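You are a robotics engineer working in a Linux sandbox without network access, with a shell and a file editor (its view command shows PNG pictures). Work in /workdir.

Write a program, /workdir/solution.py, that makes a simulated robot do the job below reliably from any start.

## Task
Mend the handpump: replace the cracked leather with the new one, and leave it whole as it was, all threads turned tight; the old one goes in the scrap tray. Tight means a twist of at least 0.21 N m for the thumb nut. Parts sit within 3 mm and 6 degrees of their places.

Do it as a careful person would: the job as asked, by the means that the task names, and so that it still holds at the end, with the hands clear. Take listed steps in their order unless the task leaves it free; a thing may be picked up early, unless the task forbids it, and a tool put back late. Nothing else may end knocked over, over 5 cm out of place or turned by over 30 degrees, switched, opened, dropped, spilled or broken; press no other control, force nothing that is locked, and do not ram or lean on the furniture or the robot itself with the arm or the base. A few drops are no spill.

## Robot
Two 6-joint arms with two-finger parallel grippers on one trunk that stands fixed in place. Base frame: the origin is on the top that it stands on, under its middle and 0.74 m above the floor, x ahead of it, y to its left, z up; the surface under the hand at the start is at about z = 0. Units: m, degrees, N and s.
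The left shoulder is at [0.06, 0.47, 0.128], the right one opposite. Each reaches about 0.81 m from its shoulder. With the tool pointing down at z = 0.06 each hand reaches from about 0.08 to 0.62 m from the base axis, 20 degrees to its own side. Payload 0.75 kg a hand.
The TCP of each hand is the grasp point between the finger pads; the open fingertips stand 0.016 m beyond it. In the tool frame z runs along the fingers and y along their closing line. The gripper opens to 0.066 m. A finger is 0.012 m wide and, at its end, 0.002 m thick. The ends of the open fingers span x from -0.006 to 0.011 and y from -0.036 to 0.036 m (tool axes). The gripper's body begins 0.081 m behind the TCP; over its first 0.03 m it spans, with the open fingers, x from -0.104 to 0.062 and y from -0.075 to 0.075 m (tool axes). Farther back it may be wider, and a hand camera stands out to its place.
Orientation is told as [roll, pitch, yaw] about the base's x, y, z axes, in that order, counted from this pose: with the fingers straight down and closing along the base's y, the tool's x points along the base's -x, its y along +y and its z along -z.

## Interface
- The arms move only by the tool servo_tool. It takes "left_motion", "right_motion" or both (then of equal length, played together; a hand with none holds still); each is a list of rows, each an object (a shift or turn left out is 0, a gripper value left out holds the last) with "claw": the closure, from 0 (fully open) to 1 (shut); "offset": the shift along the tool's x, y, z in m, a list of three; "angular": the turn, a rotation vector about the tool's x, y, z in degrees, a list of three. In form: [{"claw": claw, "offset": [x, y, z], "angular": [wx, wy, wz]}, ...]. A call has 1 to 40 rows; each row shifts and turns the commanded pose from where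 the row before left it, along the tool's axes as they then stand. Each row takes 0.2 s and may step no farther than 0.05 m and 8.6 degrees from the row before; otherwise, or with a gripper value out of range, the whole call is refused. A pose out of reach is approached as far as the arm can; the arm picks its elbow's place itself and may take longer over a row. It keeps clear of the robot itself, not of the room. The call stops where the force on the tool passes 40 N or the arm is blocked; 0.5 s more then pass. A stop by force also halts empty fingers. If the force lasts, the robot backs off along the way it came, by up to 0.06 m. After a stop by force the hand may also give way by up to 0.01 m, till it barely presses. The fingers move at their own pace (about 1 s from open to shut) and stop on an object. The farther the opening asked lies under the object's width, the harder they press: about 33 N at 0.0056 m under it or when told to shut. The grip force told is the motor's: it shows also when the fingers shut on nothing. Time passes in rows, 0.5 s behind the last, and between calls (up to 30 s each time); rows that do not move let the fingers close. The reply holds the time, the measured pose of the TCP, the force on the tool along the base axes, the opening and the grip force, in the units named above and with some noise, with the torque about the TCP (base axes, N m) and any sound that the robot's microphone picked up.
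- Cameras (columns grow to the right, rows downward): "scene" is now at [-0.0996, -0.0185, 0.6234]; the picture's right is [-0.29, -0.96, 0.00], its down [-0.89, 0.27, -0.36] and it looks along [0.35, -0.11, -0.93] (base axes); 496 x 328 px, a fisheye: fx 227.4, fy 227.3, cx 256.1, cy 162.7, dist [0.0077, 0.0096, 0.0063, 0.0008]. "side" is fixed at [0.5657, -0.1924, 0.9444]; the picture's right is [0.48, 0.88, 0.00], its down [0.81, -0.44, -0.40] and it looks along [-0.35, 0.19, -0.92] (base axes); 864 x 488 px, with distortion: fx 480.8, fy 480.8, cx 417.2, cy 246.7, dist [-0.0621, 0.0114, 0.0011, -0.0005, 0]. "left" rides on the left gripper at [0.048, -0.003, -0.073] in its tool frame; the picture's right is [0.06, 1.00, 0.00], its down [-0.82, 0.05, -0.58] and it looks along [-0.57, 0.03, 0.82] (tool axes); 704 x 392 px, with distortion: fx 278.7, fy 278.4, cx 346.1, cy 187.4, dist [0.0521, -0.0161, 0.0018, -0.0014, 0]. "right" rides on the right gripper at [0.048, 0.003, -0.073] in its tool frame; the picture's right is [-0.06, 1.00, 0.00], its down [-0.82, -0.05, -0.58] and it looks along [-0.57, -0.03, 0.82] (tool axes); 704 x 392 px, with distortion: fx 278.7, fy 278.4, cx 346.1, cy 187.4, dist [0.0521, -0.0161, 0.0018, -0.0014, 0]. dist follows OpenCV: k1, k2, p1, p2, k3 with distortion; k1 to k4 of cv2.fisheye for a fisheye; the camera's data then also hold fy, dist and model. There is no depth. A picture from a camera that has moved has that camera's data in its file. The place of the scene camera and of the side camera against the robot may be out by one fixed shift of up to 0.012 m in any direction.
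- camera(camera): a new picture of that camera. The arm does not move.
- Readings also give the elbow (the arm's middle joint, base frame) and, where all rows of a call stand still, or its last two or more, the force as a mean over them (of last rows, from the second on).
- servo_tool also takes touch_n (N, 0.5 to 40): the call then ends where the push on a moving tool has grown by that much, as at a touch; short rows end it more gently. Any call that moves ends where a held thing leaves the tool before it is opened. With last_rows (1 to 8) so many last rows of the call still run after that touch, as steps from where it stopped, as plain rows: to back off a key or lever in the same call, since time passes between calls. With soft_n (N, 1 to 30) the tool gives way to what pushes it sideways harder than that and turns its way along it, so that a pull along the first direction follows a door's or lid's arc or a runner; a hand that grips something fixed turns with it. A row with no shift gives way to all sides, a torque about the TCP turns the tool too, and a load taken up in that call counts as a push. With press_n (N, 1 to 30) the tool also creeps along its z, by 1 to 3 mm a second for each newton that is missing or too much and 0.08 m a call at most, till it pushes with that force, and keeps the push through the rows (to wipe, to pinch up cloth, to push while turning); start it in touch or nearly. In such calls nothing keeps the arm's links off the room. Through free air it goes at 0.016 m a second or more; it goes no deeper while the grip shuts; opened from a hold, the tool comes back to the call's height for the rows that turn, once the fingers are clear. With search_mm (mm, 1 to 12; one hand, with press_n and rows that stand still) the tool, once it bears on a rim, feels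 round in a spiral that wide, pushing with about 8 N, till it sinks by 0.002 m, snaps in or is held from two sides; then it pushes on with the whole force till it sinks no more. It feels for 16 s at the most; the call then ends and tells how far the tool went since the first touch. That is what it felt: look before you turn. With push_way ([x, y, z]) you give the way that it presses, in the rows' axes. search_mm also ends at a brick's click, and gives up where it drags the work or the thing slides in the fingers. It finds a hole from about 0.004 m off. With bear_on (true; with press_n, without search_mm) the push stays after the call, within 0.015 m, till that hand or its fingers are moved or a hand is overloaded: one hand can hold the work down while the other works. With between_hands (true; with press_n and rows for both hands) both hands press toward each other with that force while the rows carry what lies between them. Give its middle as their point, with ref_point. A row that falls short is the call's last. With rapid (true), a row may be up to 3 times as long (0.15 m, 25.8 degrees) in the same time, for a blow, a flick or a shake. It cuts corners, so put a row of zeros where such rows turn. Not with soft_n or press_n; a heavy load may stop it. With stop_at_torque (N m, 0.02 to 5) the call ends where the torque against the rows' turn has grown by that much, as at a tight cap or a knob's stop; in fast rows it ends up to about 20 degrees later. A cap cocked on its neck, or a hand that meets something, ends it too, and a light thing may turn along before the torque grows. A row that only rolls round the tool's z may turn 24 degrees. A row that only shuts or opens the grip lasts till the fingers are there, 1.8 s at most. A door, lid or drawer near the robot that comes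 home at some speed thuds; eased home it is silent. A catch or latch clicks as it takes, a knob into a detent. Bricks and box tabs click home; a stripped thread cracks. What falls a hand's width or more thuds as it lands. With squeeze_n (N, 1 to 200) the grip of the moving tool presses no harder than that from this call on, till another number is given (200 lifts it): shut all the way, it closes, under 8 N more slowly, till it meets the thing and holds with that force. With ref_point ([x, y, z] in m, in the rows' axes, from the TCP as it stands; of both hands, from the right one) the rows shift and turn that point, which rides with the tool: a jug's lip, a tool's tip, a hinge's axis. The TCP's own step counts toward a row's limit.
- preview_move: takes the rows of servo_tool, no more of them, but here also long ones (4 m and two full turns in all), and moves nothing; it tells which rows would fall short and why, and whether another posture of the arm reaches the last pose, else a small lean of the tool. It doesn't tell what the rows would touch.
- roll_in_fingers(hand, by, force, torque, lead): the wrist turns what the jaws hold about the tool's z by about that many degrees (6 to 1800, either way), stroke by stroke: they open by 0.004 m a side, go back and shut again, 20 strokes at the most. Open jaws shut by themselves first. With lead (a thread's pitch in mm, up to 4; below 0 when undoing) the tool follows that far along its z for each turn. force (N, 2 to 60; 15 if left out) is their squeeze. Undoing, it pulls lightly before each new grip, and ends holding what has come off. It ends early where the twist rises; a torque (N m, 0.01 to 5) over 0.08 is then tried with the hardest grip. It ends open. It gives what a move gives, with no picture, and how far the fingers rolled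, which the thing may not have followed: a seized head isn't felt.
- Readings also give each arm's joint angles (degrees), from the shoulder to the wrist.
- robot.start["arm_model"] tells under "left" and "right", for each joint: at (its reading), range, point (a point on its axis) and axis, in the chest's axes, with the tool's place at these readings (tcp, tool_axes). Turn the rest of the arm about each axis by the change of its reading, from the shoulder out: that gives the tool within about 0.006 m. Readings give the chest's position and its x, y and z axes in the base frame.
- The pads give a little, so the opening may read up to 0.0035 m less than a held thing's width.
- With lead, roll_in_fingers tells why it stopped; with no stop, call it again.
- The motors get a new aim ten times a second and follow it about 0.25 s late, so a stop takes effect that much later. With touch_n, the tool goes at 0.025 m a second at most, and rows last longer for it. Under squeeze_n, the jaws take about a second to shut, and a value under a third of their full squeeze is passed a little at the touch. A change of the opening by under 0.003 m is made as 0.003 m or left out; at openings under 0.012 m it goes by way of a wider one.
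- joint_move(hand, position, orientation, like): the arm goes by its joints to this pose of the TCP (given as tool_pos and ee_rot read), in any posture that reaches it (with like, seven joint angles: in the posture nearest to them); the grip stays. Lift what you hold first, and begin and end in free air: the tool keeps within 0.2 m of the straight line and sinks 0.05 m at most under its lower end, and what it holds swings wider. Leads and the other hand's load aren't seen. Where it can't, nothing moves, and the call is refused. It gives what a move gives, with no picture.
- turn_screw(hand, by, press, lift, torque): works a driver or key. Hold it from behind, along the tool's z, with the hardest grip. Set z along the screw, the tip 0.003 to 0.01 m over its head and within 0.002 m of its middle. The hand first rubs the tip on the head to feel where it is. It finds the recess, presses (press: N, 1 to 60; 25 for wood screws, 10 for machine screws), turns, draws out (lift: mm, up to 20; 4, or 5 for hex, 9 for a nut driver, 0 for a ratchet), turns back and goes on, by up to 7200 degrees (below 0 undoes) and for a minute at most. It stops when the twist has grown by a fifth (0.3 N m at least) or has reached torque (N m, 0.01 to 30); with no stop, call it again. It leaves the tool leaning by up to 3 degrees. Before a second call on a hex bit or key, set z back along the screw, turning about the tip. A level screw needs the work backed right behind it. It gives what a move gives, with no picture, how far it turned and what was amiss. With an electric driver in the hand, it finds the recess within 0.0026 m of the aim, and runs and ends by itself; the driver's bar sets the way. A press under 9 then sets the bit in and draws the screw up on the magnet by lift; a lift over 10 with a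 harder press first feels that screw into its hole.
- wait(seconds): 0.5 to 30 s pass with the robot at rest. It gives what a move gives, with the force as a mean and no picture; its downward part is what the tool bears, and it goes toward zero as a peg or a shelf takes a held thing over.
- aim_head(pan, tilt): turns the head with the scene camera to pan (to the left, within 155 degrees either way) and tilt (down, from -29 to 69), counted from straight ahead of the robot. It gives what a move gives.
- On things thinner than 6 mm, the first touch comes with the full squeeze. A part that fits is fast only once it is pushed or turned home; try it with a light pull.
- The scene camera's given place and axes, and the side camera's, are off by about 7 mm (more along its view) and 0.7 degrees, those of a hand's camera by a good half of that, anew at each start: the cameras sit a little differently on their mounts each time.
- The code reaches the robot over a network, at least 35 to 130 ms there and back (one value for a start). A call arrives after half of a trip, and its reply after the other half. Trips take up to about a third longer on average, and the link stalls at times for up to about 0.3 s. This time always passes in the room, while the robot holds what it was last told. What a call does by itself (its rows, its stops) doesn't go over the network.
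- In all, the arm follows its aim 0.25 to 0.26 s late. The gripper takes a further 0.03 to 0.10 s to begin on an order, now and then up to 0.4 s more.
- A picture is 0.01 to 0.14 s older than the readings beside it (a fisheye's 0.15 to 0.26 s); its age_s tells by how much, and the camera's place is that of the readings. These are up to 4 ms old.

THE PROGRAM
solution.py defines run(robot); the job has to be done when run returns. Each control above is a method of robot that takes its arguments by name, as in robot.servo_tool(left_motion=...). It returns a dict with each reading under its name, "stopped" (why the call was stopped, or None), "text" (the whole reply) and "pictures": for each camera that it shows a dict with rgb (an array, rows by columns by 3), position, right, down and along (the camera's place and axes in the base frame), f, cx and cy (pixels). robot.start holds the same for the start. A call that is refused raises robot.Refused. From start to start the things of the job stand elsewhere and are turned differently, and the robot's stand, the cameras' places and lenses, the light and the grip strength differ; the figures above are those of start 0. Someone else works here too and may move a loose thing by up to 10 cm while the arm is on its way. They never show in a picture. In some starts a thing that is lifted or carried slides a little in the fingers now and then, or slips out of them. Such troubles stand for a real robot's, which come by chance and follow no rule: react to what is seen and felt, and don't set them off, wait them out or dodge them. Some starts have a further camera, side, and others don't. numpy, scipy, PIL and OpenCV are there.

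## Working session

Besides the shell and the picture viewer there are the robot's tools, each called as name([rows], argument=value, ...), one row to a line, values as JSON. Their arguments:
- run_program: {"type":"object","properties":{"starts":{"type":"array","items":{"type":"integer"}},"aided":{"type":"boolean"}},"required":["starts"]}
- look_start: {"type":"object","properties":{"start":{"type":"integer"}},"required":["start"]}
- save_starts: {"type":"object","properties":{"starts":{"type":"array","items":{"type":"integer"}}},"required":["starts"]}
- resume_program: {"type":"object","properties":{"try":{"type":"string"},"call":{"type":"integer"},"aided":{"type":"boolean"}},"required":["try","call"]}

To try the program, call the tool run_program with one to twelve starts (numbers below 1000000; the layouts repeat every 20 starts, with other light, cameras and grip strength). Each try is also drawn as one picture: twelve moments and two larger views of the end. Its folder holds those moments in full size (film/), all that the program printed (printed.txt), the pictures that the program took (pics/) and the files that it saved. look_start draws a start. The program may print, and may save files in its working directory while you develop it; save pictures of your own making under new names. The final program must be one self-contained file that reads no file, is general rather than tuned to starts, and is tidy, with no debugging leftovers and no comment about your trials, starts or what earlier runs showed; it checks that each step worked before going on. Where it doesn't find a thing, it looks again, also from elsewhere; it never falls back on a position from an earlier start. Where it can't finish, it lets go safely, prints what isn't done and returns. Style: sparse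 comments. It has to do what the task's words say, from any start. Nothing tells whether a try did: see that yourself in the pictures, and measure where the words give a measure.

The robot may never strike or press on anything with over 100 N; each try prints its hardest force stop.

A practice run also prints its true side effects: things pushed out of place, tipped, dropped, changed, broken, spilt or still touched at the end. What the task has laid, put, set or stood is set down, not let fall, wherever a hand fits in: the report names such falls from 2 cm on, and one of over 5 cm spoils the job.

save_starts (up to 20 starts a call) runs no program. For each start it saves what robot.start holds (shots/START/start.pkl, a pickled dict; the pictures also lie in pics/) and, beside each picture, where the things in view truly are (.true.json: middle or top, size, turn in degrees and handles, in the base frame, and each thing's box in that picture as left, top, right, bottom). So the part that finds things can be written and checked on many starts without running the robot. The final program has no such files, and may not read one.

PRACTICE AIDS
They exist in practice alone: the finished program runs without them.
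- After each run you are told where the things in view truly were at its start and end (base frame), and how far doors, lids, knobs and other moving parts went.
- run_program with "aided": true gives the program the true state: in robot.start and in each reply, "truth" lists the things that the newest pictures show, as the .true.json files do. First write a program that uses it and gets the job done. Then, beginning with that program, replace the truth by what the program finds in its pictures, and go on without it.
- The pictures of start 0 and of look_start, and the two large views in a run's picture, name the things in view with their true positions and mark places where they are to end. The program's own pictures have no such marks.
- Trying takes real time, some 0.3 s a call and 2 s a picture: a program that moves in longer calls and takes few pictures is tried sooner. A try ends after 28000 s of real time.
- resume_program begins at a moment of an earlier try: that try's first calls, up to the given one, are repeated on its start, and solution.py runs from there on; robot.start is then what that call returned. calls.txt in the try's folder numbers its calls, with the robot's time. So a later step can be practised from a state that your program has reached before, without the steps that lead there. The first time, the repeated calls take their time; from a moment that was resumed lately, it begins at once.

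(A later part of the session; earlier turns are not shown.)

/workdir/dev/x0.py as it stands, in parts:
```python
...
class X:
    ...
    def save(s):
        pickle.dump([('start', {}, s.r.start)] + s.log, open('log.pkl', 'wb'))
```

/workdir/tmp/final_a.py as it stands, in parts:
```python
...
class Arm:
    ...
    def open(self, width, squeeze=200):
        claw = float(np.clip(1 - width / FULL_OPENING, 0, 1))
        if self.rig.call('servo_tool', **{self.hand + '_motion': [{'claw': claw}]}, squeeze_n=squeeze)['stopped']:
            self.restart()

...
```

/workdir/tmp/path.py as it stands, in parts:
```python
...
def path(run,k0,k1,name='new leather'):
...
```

run_program(starts=[300,301,302,303,304,305,306,307,308,309,310,311])

```text
start 300: the program ran to its end; ended at 1985 s after 1246 calls; force stops 0; side effects: none; picture: runs/042_start300/film.png
truly, at the start (base frame, m): new leather middle [0.441, -0.169, 0.023], turned -101.0 degrees; pump barrel middle [0.354, 0.05, 0.09], turned -90.0 degrees; thumb nut middle [0.375, 0.114, 0.15], turned -90.0 degrees; thumb nut middle [0.375, -0.014, 0.15], turned -90.0 degrees; lift pump scrap top [0.31, -0.283, 0.004], turned -85.0 degrees; pump plunger middle [0.375, 0.05, 0.117], slid to -0.0 (shut 0.0, open 0.04); scrap tray middle [0.31, -0.283, 0.013], turned -85.0 degrees; peg board middle [0.441, -0.169, 0.012], turned -101.0 degrees; handpump leaflet middle [0.622, -0.105, 0.133], turned -94.0 degrees
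truly, at the end (base frame, m): new leather middle [0.376, 0.05, 0.045], turned 15.0 degrees; pump barrel middle [0.353, 0.05, 0.09], turned -90.0 degrees; thumb nut middle [0.375, 0.114, 0.15], turned -77.0 degrees; thumb nut middle [0.375, -0.014, 0.15], turned -84.0 degrees; cracked leather middle [0.31, -0.287, 0.007], turned -150.0 degrees; lift pump scrap top [0.311, -0.288, 0.004], turned -84.0 degrees; scrap tray middle [0.311, -0.288, 0.013], turned -84.0 degrees; pump plunger middle [0.374, 0.05, 0.117], slid to -0.0 (shut 0.0, open 0.04)
truly, parts that move: pump plunger slides from 0 (shut) to 40 (open) mm: -0 at the start, -0 to 1.6 on the way, -0 at the end
The thumb nuts are tight at 0.39 and 0.33 N m.
The pump is mended.

start 301: the program ran to its end; ended at 1726 s after 1063 calls; force stops 0; side effects: none; picture: runs/042_start301/film.png
truly, at the start (base frame, m): new leather middle [0.278, -0.088, 0.023], turned -93.0 degrees; pump barrel middle [0.254, 0.1, 0.09], turned -90.0 degrees; thumb nut middle [0.275, 0.164, 0.15], turned -90.0 degrees; thumb nut middle [0.275, 0.036, 0.15], turned -90.0 degrees; lift pump scrap top [0.145, -0.215, 0.004], turned -68.0 degrees; pump plunger middle [0.275, 0.1, 0.117], slid to -0.0 (shut 0.0, open 0.04); peg board middle [0.278, -0.088, 0.012], turned -93.0 degrees; handpump leaflet middle [0.452, -0.259, 0.133], turned -97.0 degrees; scrap tray middle [0.145, -0.215, 0.013], turned -68.0 degrees
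truly, at the end (base frame, m): new leather middle [0.275, 0.099, 0.045], turned -90.0 degrees; pump barrel middle [0.253, 0.101, 0.09], turned -90.0 degrees; thumb nut middle [0.275, 0.164, 0.15], turned -145.0 degrees; thumb nut middle [0.275, 0.036, 0.15], turned 170.0 degrees; cracked leather middle [0.144, -0.218, 0.007], turned -135.0 degrees; lift pump scrap top [0.147, -0.219, 0.004], turned -68.0 degrees; handpump leaflet middle [0.452, -0.259, 0.133], turned -97.0 degrees; pump plunger middle [0.275, 0.101, 0.117], slid to -0.0 (shut 0.0, open 0.04); scrap tray middle [0.147, -0.219, 0.013], turned -68.0 degrees
truly, parts that move: pump plunger slides from 0 (shut) to 40 (open) mm: -0 at the start, -0 to 1.1 on the way, -0 at the end
The thumb nuts are tight at 0.39 and 0.31 N m.
The pump is mended.

start 302: the program ran to its end; ended at 1738 s after 1068 calls; force stops 0; side effects: none; picture: runs/042_start302/film.png
truly, at the start (base frame, m): new leather middle [0.212, -0.077, 0.023], turned -121.0 degrees; pump barrel middle [0.204, 0.1, 0.09], turned -90.0 degrees; thumb nut middle [0.225, 0.164, 0.15], turned -90.0 degrees; thumb nut middle [0.225, 0.036, 0.15], turned -90.0 degrees; lift pump scrap top [0.222, -0.252, 0.004], turned -96.0 degrees; pump plunger middle [0.225, 0.1, 0.117], slid to -0.0 (shut 0.0, open 0.04); handpump leaflet middle [0.44, -0.199, 0.133], turned -104.0 degrees; peg board middle [0.212, -0.077, 0.012], turned -121.0 degrees; scrap tray middle [0.222, -0.252, 0.013], turned -96.0 degrees
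truly, at the end (base frame, m): new leather middle [0.225, 0.1, 0.045], turned 15.0 degrees; pump barrel middle [0.204, 0.101, 0.09], turned -90.0 degrees; thumb nut middle [0.225, 0.164, 0.15], turned 170.0 degrees; thumb nut middle [0.225, 0.036, 0.15], turned 91.0 degrees; cracked leather middle [0.224, -0.248, 0.007], turned -164.0 degrees; lift pump scrap top [0.223, -0.248, 0.004], turned -97.0 degrees; scrap tray middle [0.223, -0.248, 0.013], turned -97.0 degrees; pump plunger middle [0.226, 0.101, 0.118], slid to 0.0005 (shut 0.0, open 0.04); handpump leaflet middle [0.44, -0.199, 0.133], turned -104.0 degrees
truly, parts that move: pump plunger slides from 0 (shut) to 40 (open) mm: -0 at the start, -0 to 1.3 on the way, 0.5 at the end
The thumb nuts are tight at 0.36 and 0.31 N m.
The pump is mended.

start 303: the program ran to its end; ended at 1780 s after 1097 calls; force stops 0; side effects: none; picture: runs/042_start303/film.png
truly, at the start (base frame, m): new leather middle [0.253, -0.145, 0.023], turned -70.0 degrees; pump barrel middle [0.254, 0.1, 0.09], turned -90.0 degrees; thumb nut middle [0.275, 0.164, 0.15], turned -90.0 degrees; thumb nut middle [0.275, 0.036, 0.15], turned -90.0 degrees; lift pump scrap top [0.128, -0.118, 0.004], turned -74.0 degrees; pump plunger middle [0.275, 0.1, 0.117], slid to -0.0 (shut 0.0, open 0.04); peg board middle [0.253, -0.145, 0.012], turned -70.0 degrees; handpump leaflet middle [0.513, -0.139, 0.133], turned -102.0 degrees; scrap tray middle [0.128, -0.118, 0.013], turned -74.0 degrees
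truly, at the end (base frame, m): new leather middle [0.276, 0.1, 0.045], turned 0.0 degrees; pump barrel middle [0.254, 0.099, 0.09], turned -90.0 degrees; thumb nut middle [0.275, 0.164, 0.15], turned 147.0 degrees; thumb nut middle [0.275, 0.036, 0.15], turned -134.0 degrees; cracked leather middle [0.128, -0.117, 0.007], turned -105.0 degrees; lift pump scrap top [0.128, -0.118, 0.004], turned -74.0 degrees; pump plunger middle [0.275, 0.099, 0.117], slid to -0.0 (shut 0.0, open 0.04); peg board middle [0.253, -0.145, 0.012], turned -70.0 degrees
truly, parts that move: pump plunger slides from 0 (shut) to 40 (open) mm: -0 at the start, -0 to 1.5 on the way, -0 at the end
Trying again: the cracked leather has turned in the fingers
The thumb nuts are tight at 0.38 and 0.32 N m.
The pump is mended.

start 304: the program ran to its end; ended at 1960 s after 1112 calls; force stops 0; side effects: none; picture: runs/042_start304/film.png
truly, at the start (base frame, m): new leather middle [0.307, -0.149, 0.023], turned -91.0 degrees; pump barrel middle [0.254, 0.05, 0.09], turned -90.0 degrees; thumb nut middle [0.275, 0.114, 0.15], turned -90.0 degrees; thumb nut middle [0.275, -0.014, 0.15], turned -90.0 degrees; lift pump scrap top [0.234, -0.282, 0.004], turned -83.0 degrees; pump plunger middle [0.275, 0.05, 0.117], slid to -0.0 (shut 0.0, open 0.04); peg board middle [0.307, -0.149, 0.012], turned -91.0 degrees; scrap tray middle [0.234, -0.282, 0.013], turned -83.0 degrees; handpump leaflet middle [0.486, -0.3, 0.133], turned -80.0 degrees
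truly, at the end (base frame, m): new leather middle [0.275, 0.051, 0.045], turned -120.0 degrees; pump barrel middle [0.255, 0.05, 0.09], turned -90.0 degrees; thumb nut middle [0.275, 0.114, 0.15], turned -109.0 degrees; thumb nut middle [0.275, -0.014, 0.15], turned -116.0 degrees; cracked leather middle [0.233, -0.287, 0.007], turned -150.0 degrees; lift pump scrap top [0.234, -0.287, 0.004], turned -83.0 degrees; scrap tray middle [0.234, -0.287, 0.013], turned -83.0 degrees; handpump leaflet middle [0.486, -0.3, 0.133], turned -80.0 degrees; peg board middle [0.307, -0.149, 0.012], turned -91.0 degrees; pump plunger middle [0.276, 0.05, 0.117], slid to -0.0 (shut 0.0, open 0.04)
truly, parts that move: pump plunger slides from 0 (shut) to 40 (open) mm: -0 at the start, -0 to 1.8 on the way, -0 at the end
Trying again: the right thumb nut is not seen where it should be
The thumb nuts are tight at 0.36 and 0.32 N m.
The pump is mended.

start 305: the program ran to its end; ended at 1734 s after 1071 calls; force stops 0; side effects: none; picture: runs/042_start305/film.png
truly, at the start (base frame, m): new leather middle [0.229, -0.095, 0.023], turned -107.0 degrees; pump barrel middle [0.204, 0.1, 0.09], turned -90.0 degrees; thumb nut middle [0.225, 0.164, 0.15], turned -90.0 degrees; thumb nut middle [0.225, 0.036, 0.15], turned -90.0 degrees; lift pump scrap top [0.115, -0.245, 0.004], turned -96.0 degrees; pump plunger middle [0.225, 0.1, 0.117], slid to -0.0 (shut 0.0, open 0.04); handpump leaflet middle [0.455, -0.056, 0.133], turned -108.0 degrees; peg board middle [0.229, -0.095, 0.012], turned -107.0 degrees; scrap tray middle [0.115, -0.245, 0.013], turned -96.0 degrees
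truly, at the end (base frame, m): new leather middle [0.226, 0.099, 0.045], turned -105.0 degrees; pump barrel middle [0.205, 0.1, 0.09], turned -90.0 degrees; thumb nut middle [0.225, 0.164, 0.15], turned -154.0 degrees; thumb nut middle [0.225, 0.036, 0.15], turned -173.0 degrees; cracked leather middle [0.118, -0.248, 0.007], turned -150.0 degrees; lift pump scrap top [0.115, -0.245, 0.004], turned -96.0 degrees; pump plunger middle [0.226, 0.1, 0.118], slid to 0.0009 (shut 0.0, open 0.04); scrap tray middle [0.115, -0.245, 0.013], turned -96.0 degrees
truly, parts that move: pump plunger slides from 0 (shut) to 40 (open) mm: -0 at the start, -0 to 1.5 on the way, 0.9 at the end
The thumb nuts are tight at 0.35 and 0.32 N m.
The pump is mended.

start 306: the program ran to its end; ended at 2230 s after 1339 calls; force stops 0; side effects: none; picture: runs/042_start306/film.png
truly, at the start (base frame, m): new leather middle [0.419, -0.126, 0.023], turned -76.0 degrees; pump barrel middle [0.354, 0.05, 0.09], turned -90.0 degrees; thumb nut middle [0.375, 0.114, 0.15], turned -90.0 degrees; thumb nut middle [0.375, -0.014, 0.15], turned -90.0 degrees; lift pump scrap top [0.317, -0.278, 0.004], turned -102.0 degrees; pump plunger middle [0.375, 0.05, 0.117], slid to -0.0 (shut 0.0, open 0.04); peg board middle [0.419, -0.126, 0.012], turned -76.0 degrees; scrap tray middle [0.317, -0.278, 0.013], turned -102.0 degrees; handpump leaflet middle [0.637, -0.142, 0.133], turned -82.0 degrees
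truly, at the end (base frame, m): new leather middle [0.375, 0.05, 0.045], turned -61.0 degrees; pump barrel middle [0.355, 0.05, 0.09], turned -90.0 degrees; thumb nut middle [0.375, 0.114, 0.15], turned -73.0 degrees; thumb nut middle [0.375, -0.014, 0.15], turned -138.0 degrees; cracked leather middle [0.314, -0.281, 0.007], turned -165.0 degrees; lift pump scrap top [0.315, -0.283, 0.004], turned -102.0 degrees; scrap tray middle [0.315, -0.283, 0.013], turned -102.0 degrees; pump plunger middle [0.376, 0.05, 0.117], slid to -0.0 (shut 0.0, open 0.04)
truly, parts that move: pump plunger slides from 0 (shut) to 40 (open) mm: -0 at the start, -0 to 1.4 on the way, -0 at the end
Trying again: the right thumb nut is not seen where it should be
The thumb nuts are tight at 0.37 and 0.31 N m.
The pump is mended.

start 307: the program ran to its end; ended at 1788 s after 1110 calls; force stops 0; side effects: none; picture: runs/042_start307/film.png
truly, at the start (base frame, m): new leather middle [0.197, -0.085, 0.023], turned -51.0 degrees; pump barrel middle [0.254, 0.1, 0.09], turned -90.0 degrees; thumb nut middle [0.275, 0.164, 0.15], turned -90.0 degrees; thumb nut middle [0.275, 0.036, 0.15], turned -90.0 degrees; lift pump scrap top [0.26, -0.241, 0.004], turned -69.0 degrees; pump plunger middle [0.275, 0.1, 0.117], slid to -0.0 (shut 0.0, open 0.04); peg board middle [0.197, -0.085, 0.012], turned -51.0 degrees; handpump leaflet middle [0.515, -0.185, 0.133], turned -105.0 degrees; scrap tray middle [0.26, -0.241, 0.013], turned -69.0 degrees
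truly, at the end (base frame, m): new leather middle [0.275, 0.099, 0.045], turned -29.0 degrees; pump barrel middle [0.253, 0.099, 0.09], turned -90.0 degrees; thumb nut middle [0.275, 0.164, 0.15], turned 151.0 degrees; thumb nut middle [0.275, 0.036, 0.15], turned -114.0 degrees; cracked leather middle [0.262, -0.241, 0.007], turned 104.0 degrees; lift pump scrap top [0.261, -0.245, 0.004], turned -69.0 degrees; scrap tray middle [0.261, -0.245, 0.013], turned -69.0 degrees; pump plunger middle [0.275, 0.099, 0.117], slid to -0.0 (shut 0.0, open 0.04); handpump leaflet middle [0.515, -0.185, 0.133], turned -105.0 degrees
truly, parts that move: pump plunger slides from 0 (shut) to 40 (open) mm: -0 at the start, -0 to 1.6 on the way, -0 at the end
Trying again: the weight slipped out of the fingers
The thumb nuts are tight at 0.35 and 0.31 N m.
The pump is mended.

start 308: the program ran to its end; ended at 1749 s after 1095 calls; force stops 0; side effects: none; picture: runs/042_start308/film.png
truly, at the start (base frame, m): new leather middle [0.285, -0.072, 0.023], turned -115.0 degrees; pump barrel middle [0.254, 0.1, 0.09], turned -90.0 degrees; thumb nut middle [0.275, 0.164, 0.15], turned -90.0 degrees; thumb nut middle [0.275, 0.036, 0.15], turned -90.0 degrees; lift pump scrap top [0.302, -0.259, 0.004], turned -87.0 degrees; pump plunger middle [0.275, 0.1, 0.117], slid to -0.0 (shut 0.0, open 0.04); peg board middle [0.285, -0.072, 0.012], turned -115.0 degrees; scrap tray middle [0.302, -0.259, 0.013], turned -87.0 degrees; handpump leaflet middle [0.501, -0.259, 0.133], turned -86.0 degrees
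truly, at the end (base frame, m): new leather middle [0.275, 0.099, 0.045], turned -105.0 degrees; pump barrel middle [0.253, 0.101, 0.09], turned -90.0 degrees; thumb nut middle [0.275, 0.164, 0.15], turned 65.0 degrees; thumb nut middle [0.275, 0.036, 0.15], turned -67.0 degrees; cracked leather middle [0.301, -0.26, 0.007], turned -151.0 degrees; lift pump scrap top [0.302, -0.258, 0.004], turned -87.0 degrees; scrap tray middle [0.302, -0.258, 0.013], turned -87.0 degrees; pump plunger middle [0.275, 0.101, 0.118], slid to 0.0006 (shut 0.0, open 0.04); handpump leaflet middle [0.501, -0.259, 0.133], turned -86.0 degrees
truly, parts that move: pump plunger slides from 0 (shut) to 40 (open) mm: -0 at the start, -0 to 1.5 on the way, 0.6 at the end
Trying again: the cracked leather does not go down into its place
The thumb nuts are tight at 0.40 and 0.31 N m.
The pump is mended.

start 309: the program ran to its end; ended at 2135 s after 1205 calls; force stops 0; side effects: none; picture: runs/042_start309/film.png
truly, at the start (base frame, m): new leather middle [0.246, -0.068, 0.023], turned -68.0 degrees; pump barrel middle [0.154, 0.1, 0.09], turned -90.0 degrees; thumb nut middle [0.175, 0.164, 0.15], turned -90.0 degrees; thumb nut middle [0.175, 0.036, 0.15], turned -90.0 degrees; lift pump scrap top [0.214, -0.238, 0.004], turned -125.0 degrees; pump plunger middle [0.175, 0.1, 0.117], slid to -0.0 (shut 0.0, open 0.04); handpump leaflet middle [0.408, -0.058, 0.133], turned -92.0 degrees; peg board middle [0.246, -0.068, 0.012], turned -68.0 degrees; scrap tray middle [0.214, -0.238, 0.013], turned -125.0 degrees
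truly, at the end (base frame, m): new leather middle [0.175, 0.101, 0.045], turned -46.0 degrees; pump barrel middle [0.155, 0.101, 0.09], turned -90.0 degrees; thumb nut middle [0.175, 0.164, 0.15], turned 134.0 degrees; thumb nut middle [0.175, 0.036, 0.15], turned -7.0 degrees; cracked leather middle [0.217, -0.238, 0.007], turned 1.0 degrees; lift pump scrap top [0.217, -0.233, 0.004], turned -125.0 degrees; scrap tray middle [0.217, -0.233, 0.013], turned -125.0 degrees; pump plunger middle [0.176, 0.101, 0.117], slid to -0.0 (shut 0.0, open 0.04); enamel mug middle [0.469, 0.657, 0.043], turned 110.0 degrees
truly, parts that move: pump plunger slides from 0 (shut) to 40 (open) mm: -0 at the start, -0 to 1.6 on the way, -0 at the end
Trying again: the weight slipped out of the fingers
Trying again: the weight is not seen where it should be
Trying again: the weight is not seen where it should be
Trying again: the left thumb nut has moved
The thumb nuts are tight at 0.32 and 0.33 N m.
The pump is mended.

start 310: the program ran to its end; ended at 2102 s after 1269 calls; force stops 0; side effects: none; picture: runs/042_start310/film.png
truly, at the start (base frame, m): new leather middle [0.308, -0.123, 0.023], turned -61.0 degrees; pump barrel middle [0.304, 0.05, 0.09], turned -90.0 degrees; thumb nut middle [0.325, 0.114, 0.15], turned -90.0 degrees; thumb nut middle [0.325, -0.014, 0.15], turned -90.0 degrees; lift pump scrap top [0.368, -0.272, 0.004], turned -102.0 degrees; pump plunger middle [0.325, 0.05, 0.117], slid to -0.0 (shut 0.0, open 0.04); peg board middle [0.308, -0.123, 0.012], turned -61.0 degrees; scrap tray middle [0.368, -0.272, 0.013], turned -102.0 degrees; handpump leaflet middle [0.575, -0.299, 0.133], turned -96.0 degrees
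truly, at the end (base frame, m): new leather middle [0.325, 0.05, 0.045], turned -45.0 degrees; pump barrel middle [0.303, 0.051, 0.09], turned -90.0 degrees; thumb nut middle [0.325, 0.114, 0.15], turned -74.0 degrees; thumb nut middle [0.325, -0.014, 0.15], turned -99.0 degrees; cracked leather middle [0.367, -0.274, 0.007], turned -166.0 degrees; lift pump scrap top [0.368, -0.275, 0.004], turned -102.0 degrees; scrap tray middle [0.368, -0.275, 0.013], turned -102.0 degrees; pump plunger middle [0.325, 0.051, 0.117], slid to -0.0 (shut 0.0, open 0.04); handpump leaflet middle [0.575, -0.299, 0.133], turned -96.0 degrees; peg board middle [0.308, -0.123, 0.012], turned -61.0 degrees
truly, parts that move: pump plunger slides from 0 (shut) to 40 (open) mm: -0 at the start, -0 to 0.6 on the way, -0 at the end
Trying again: the right arm does not reach far enough
Trying again: the right arm does not reach far enough
Trying again: the new leather has turned in the fingers
The thumb nuts are tight at 0.34 and 0.33 N m.
The pump is mended.

start 311: the program ran to its end; ended at 1798 s after 1053 calls; force stops 0; side effects: none; picture: runs/042_start311/film.png
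truly, at the start (base frame, m): new leather middle [0.222, -0.113, 0.023], turned -100.0 degrees; pump barrel middle [0.204, 0.1, 0.09], turned -90.0 degrees; thumb nut middle [0.225, 0.164, 0.15], turned -90.0 degrees; thumb nut middle [0.225, 0.036, 0.15], turned -90.0 degrees; lift pump scrap top [0.138, -0.223, 0.004], turned -89.0 degrees; pump plunger middle [0.225, 0.1, 0.117], slid to -0.0 (shut 0.0, open 0.04); handpump leaflet middle [0.437, -0.222, 0.133], turned -73.0 degrees; peg board middle [0.222, -0.113, 0.012], turned -100.0 degrees; scrap tray middle [0.138, -0.223, 0.013], turned -89.0 degrees
truly, at the end (base frame, m): new leather middle [0.225, 0.1, 0.045], turned 15.0 degrees; pump barrel middle [0.204, 0.101, 0.09], turned -90.0 degrees; thumb nut middle [0.225, 0.164, 0.15], turned 138.0 degrees; thumb nut middle [0.225, 0.036, 0.15], turned -120.0 degrees; cracked leather middle [0.137, -0.218, 0.007], turned -149.0 degrees; lift pump scrap top [0.138, -0.217, 0.004], turned -89.0 degrees; handpump leaflet middle [0.437, -0.222, 0.133], turned -73.0 degrees; pump plunger middle [0.226, 0.101, 0.117], slid to -0.0 (shut 0.0, open 0.04); scrap tray middle [0.138, -0.217, 0.013], turned -89.0 degrees; peg board middle [0.222, -0.114, 0.012], turned -100.0 degrees
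truly, parts that move: pump plunger slides from 0 (shut) to 40 (open) mm: -0 at the start, -0 to 1.7 on the way, -0 at the end
The thumb nuts are tight at 0.39 and 0.33 N m.
The pump is mended.
```

```bash
cd /workdir; ls runs/042_start309/pics | grep png | wc -l; ls runs/042_start309/pics | grep png | head -5; ls runs/042_start309/film; cat > dev/sheet.py <<'E'
# sheet.py RUN FROM TO STEP [COLS] : contact sheet of the program's pictures by index
import sys,glob,os
from PIL import Image,ImageDraw
run=sys.argv[1]; a,b,s=map(int,sys.argv[2:5]); cols=int(sys.argv[5]) if len(sys.argv)>5 else 5
fs=sorted(glob.glob(f'/workdir/runs/{run}*/pics/*.png'),key=lambda f:int(os.path.basename(f).split('_')[0]))[a:b:s]
w=1500//cols; h=w*392//704; rows=(len(fs)+cols-1)//cols
im=Image.new('RGB',(w*cols,h*rows))
for k,f in enumerate(fs):
    p=Image.open(f).convert('RGB').resize((w,h)); ImageDraw.Draw(p).text((3,3),'%d %s'%(a+k*s,os.path.basename(f)[:-4]),fill=(255,255,0)); im.paste(p,(k%cols*w,k//cols*h))
im.save('/workdir/tmp/a.png')
E
python3 dev/sheet.py 042_start309 48 132 2 6
```

```text
167
000_left.png
000_right.png
000_scene.png
000_side.png
004_left.png
00_0s.png
01_55s.png
02_124s.png
03_193s.png
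04_303s.png
05_472s.png
06_726s.png
07_909s.png
08_1125s.png
09_1389s.png
10_1810s.png
11_2135s.png
```

View /workdir/tmp/a.png

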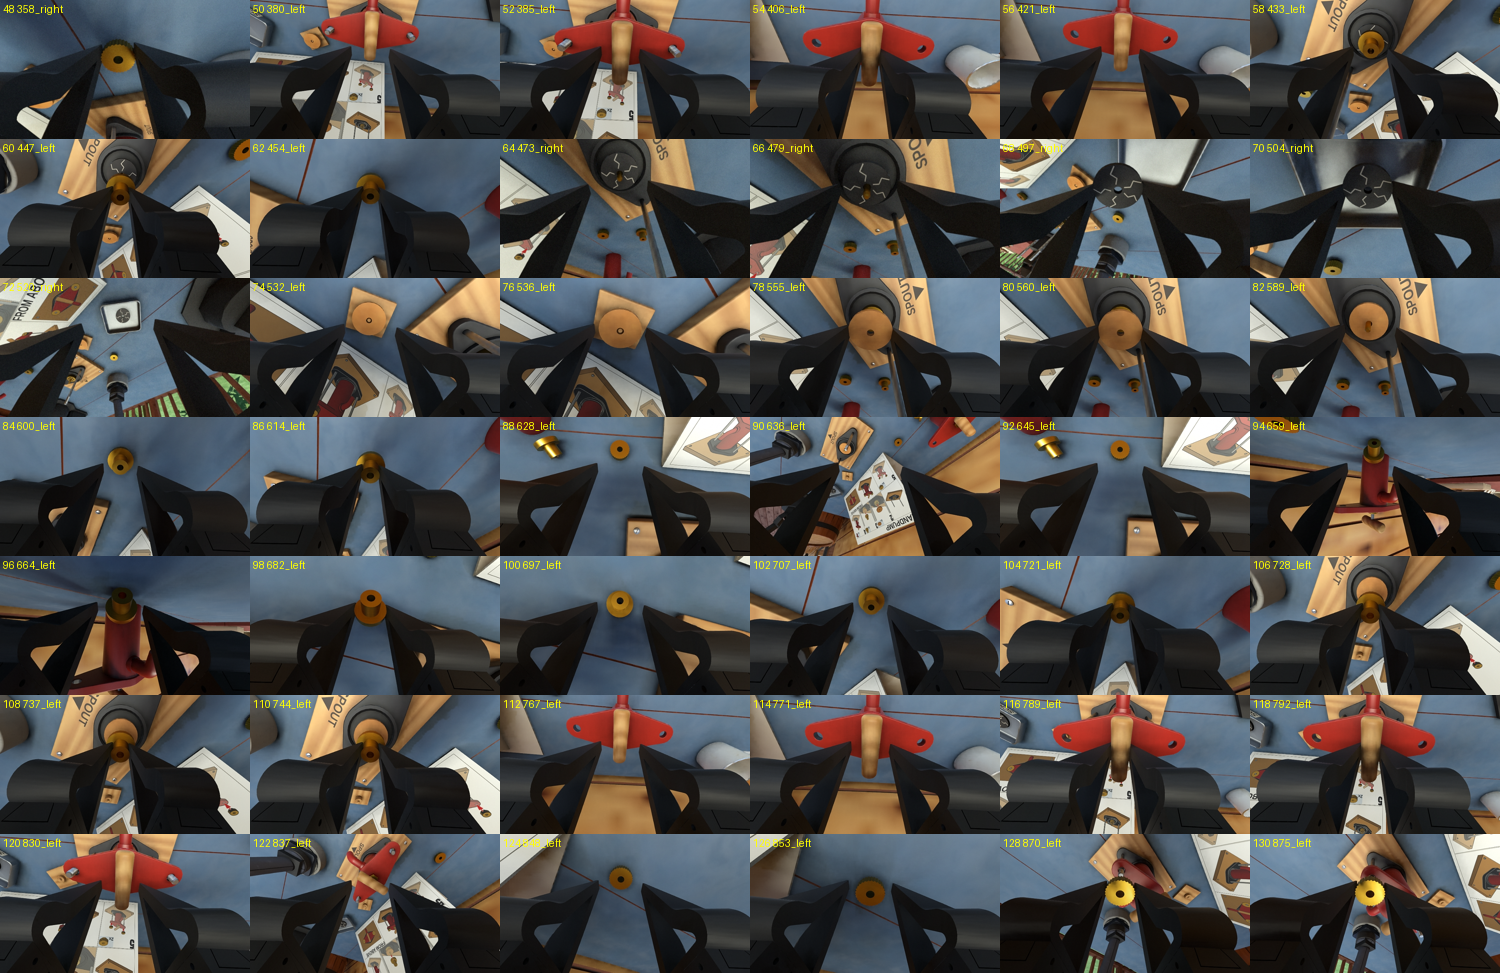

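```bash
cd /workdir; cat > dev/ends.py <<'E'
# ends.py RUN : for each start, weight on the pin and both nuts at the last look
import sys,glob,os,numpy as np,json
from PIL import Image,ImageDraw
ds=sorted(glob.glob(f'/workdir/runs/{sys.argv[1]}*/')); W,H=250,200
im=Image.new('RGB',(W*6,H*((len(ds)+1)//2)))
for i,d in enumerate(ds):
    fs=[f for f in sorted(glob.glob(d+'pics/*.png'),key=lambda f:int(os.path.basename(f).split('_')[0])) if f.endswith(('left.png','right.png'))]
    def red(f):
        a=np.asarray(Image.open(f).convert('RGB').resize((88,49)),float)[4:18,22:66]; r,g,b=a.transpose(2,0,1)
        return ((r>1.9*g)&(r>1.6*b)&(g<1.5*b+5)&(r>50)).mean()
    R=np.array([red(f) for f in fs])>.12
    runs=[k for k in range(len(R)-5) if R[k:k+5].all() and not R[max(k-4,0):k].any()]
    k=[x for x in runs if x>72][0]-1
    for c,f in enumerate((fs[k],fs[-3],fs[-1])):
        p=Image.open(f).convert('RGB').crop((227,20,477,220)); ImageDraw.Draw(p).text((3,3),d.split('start')[-1]+os.path.basename(f)[:-4],fill=(255,255,0)); im.paste(p,((i%2*3+c)*W,i//2*H))
im.save('/workdir/tmp/a.png')
E
python3 dev/ends.py 042
```

```text
(no output)
```

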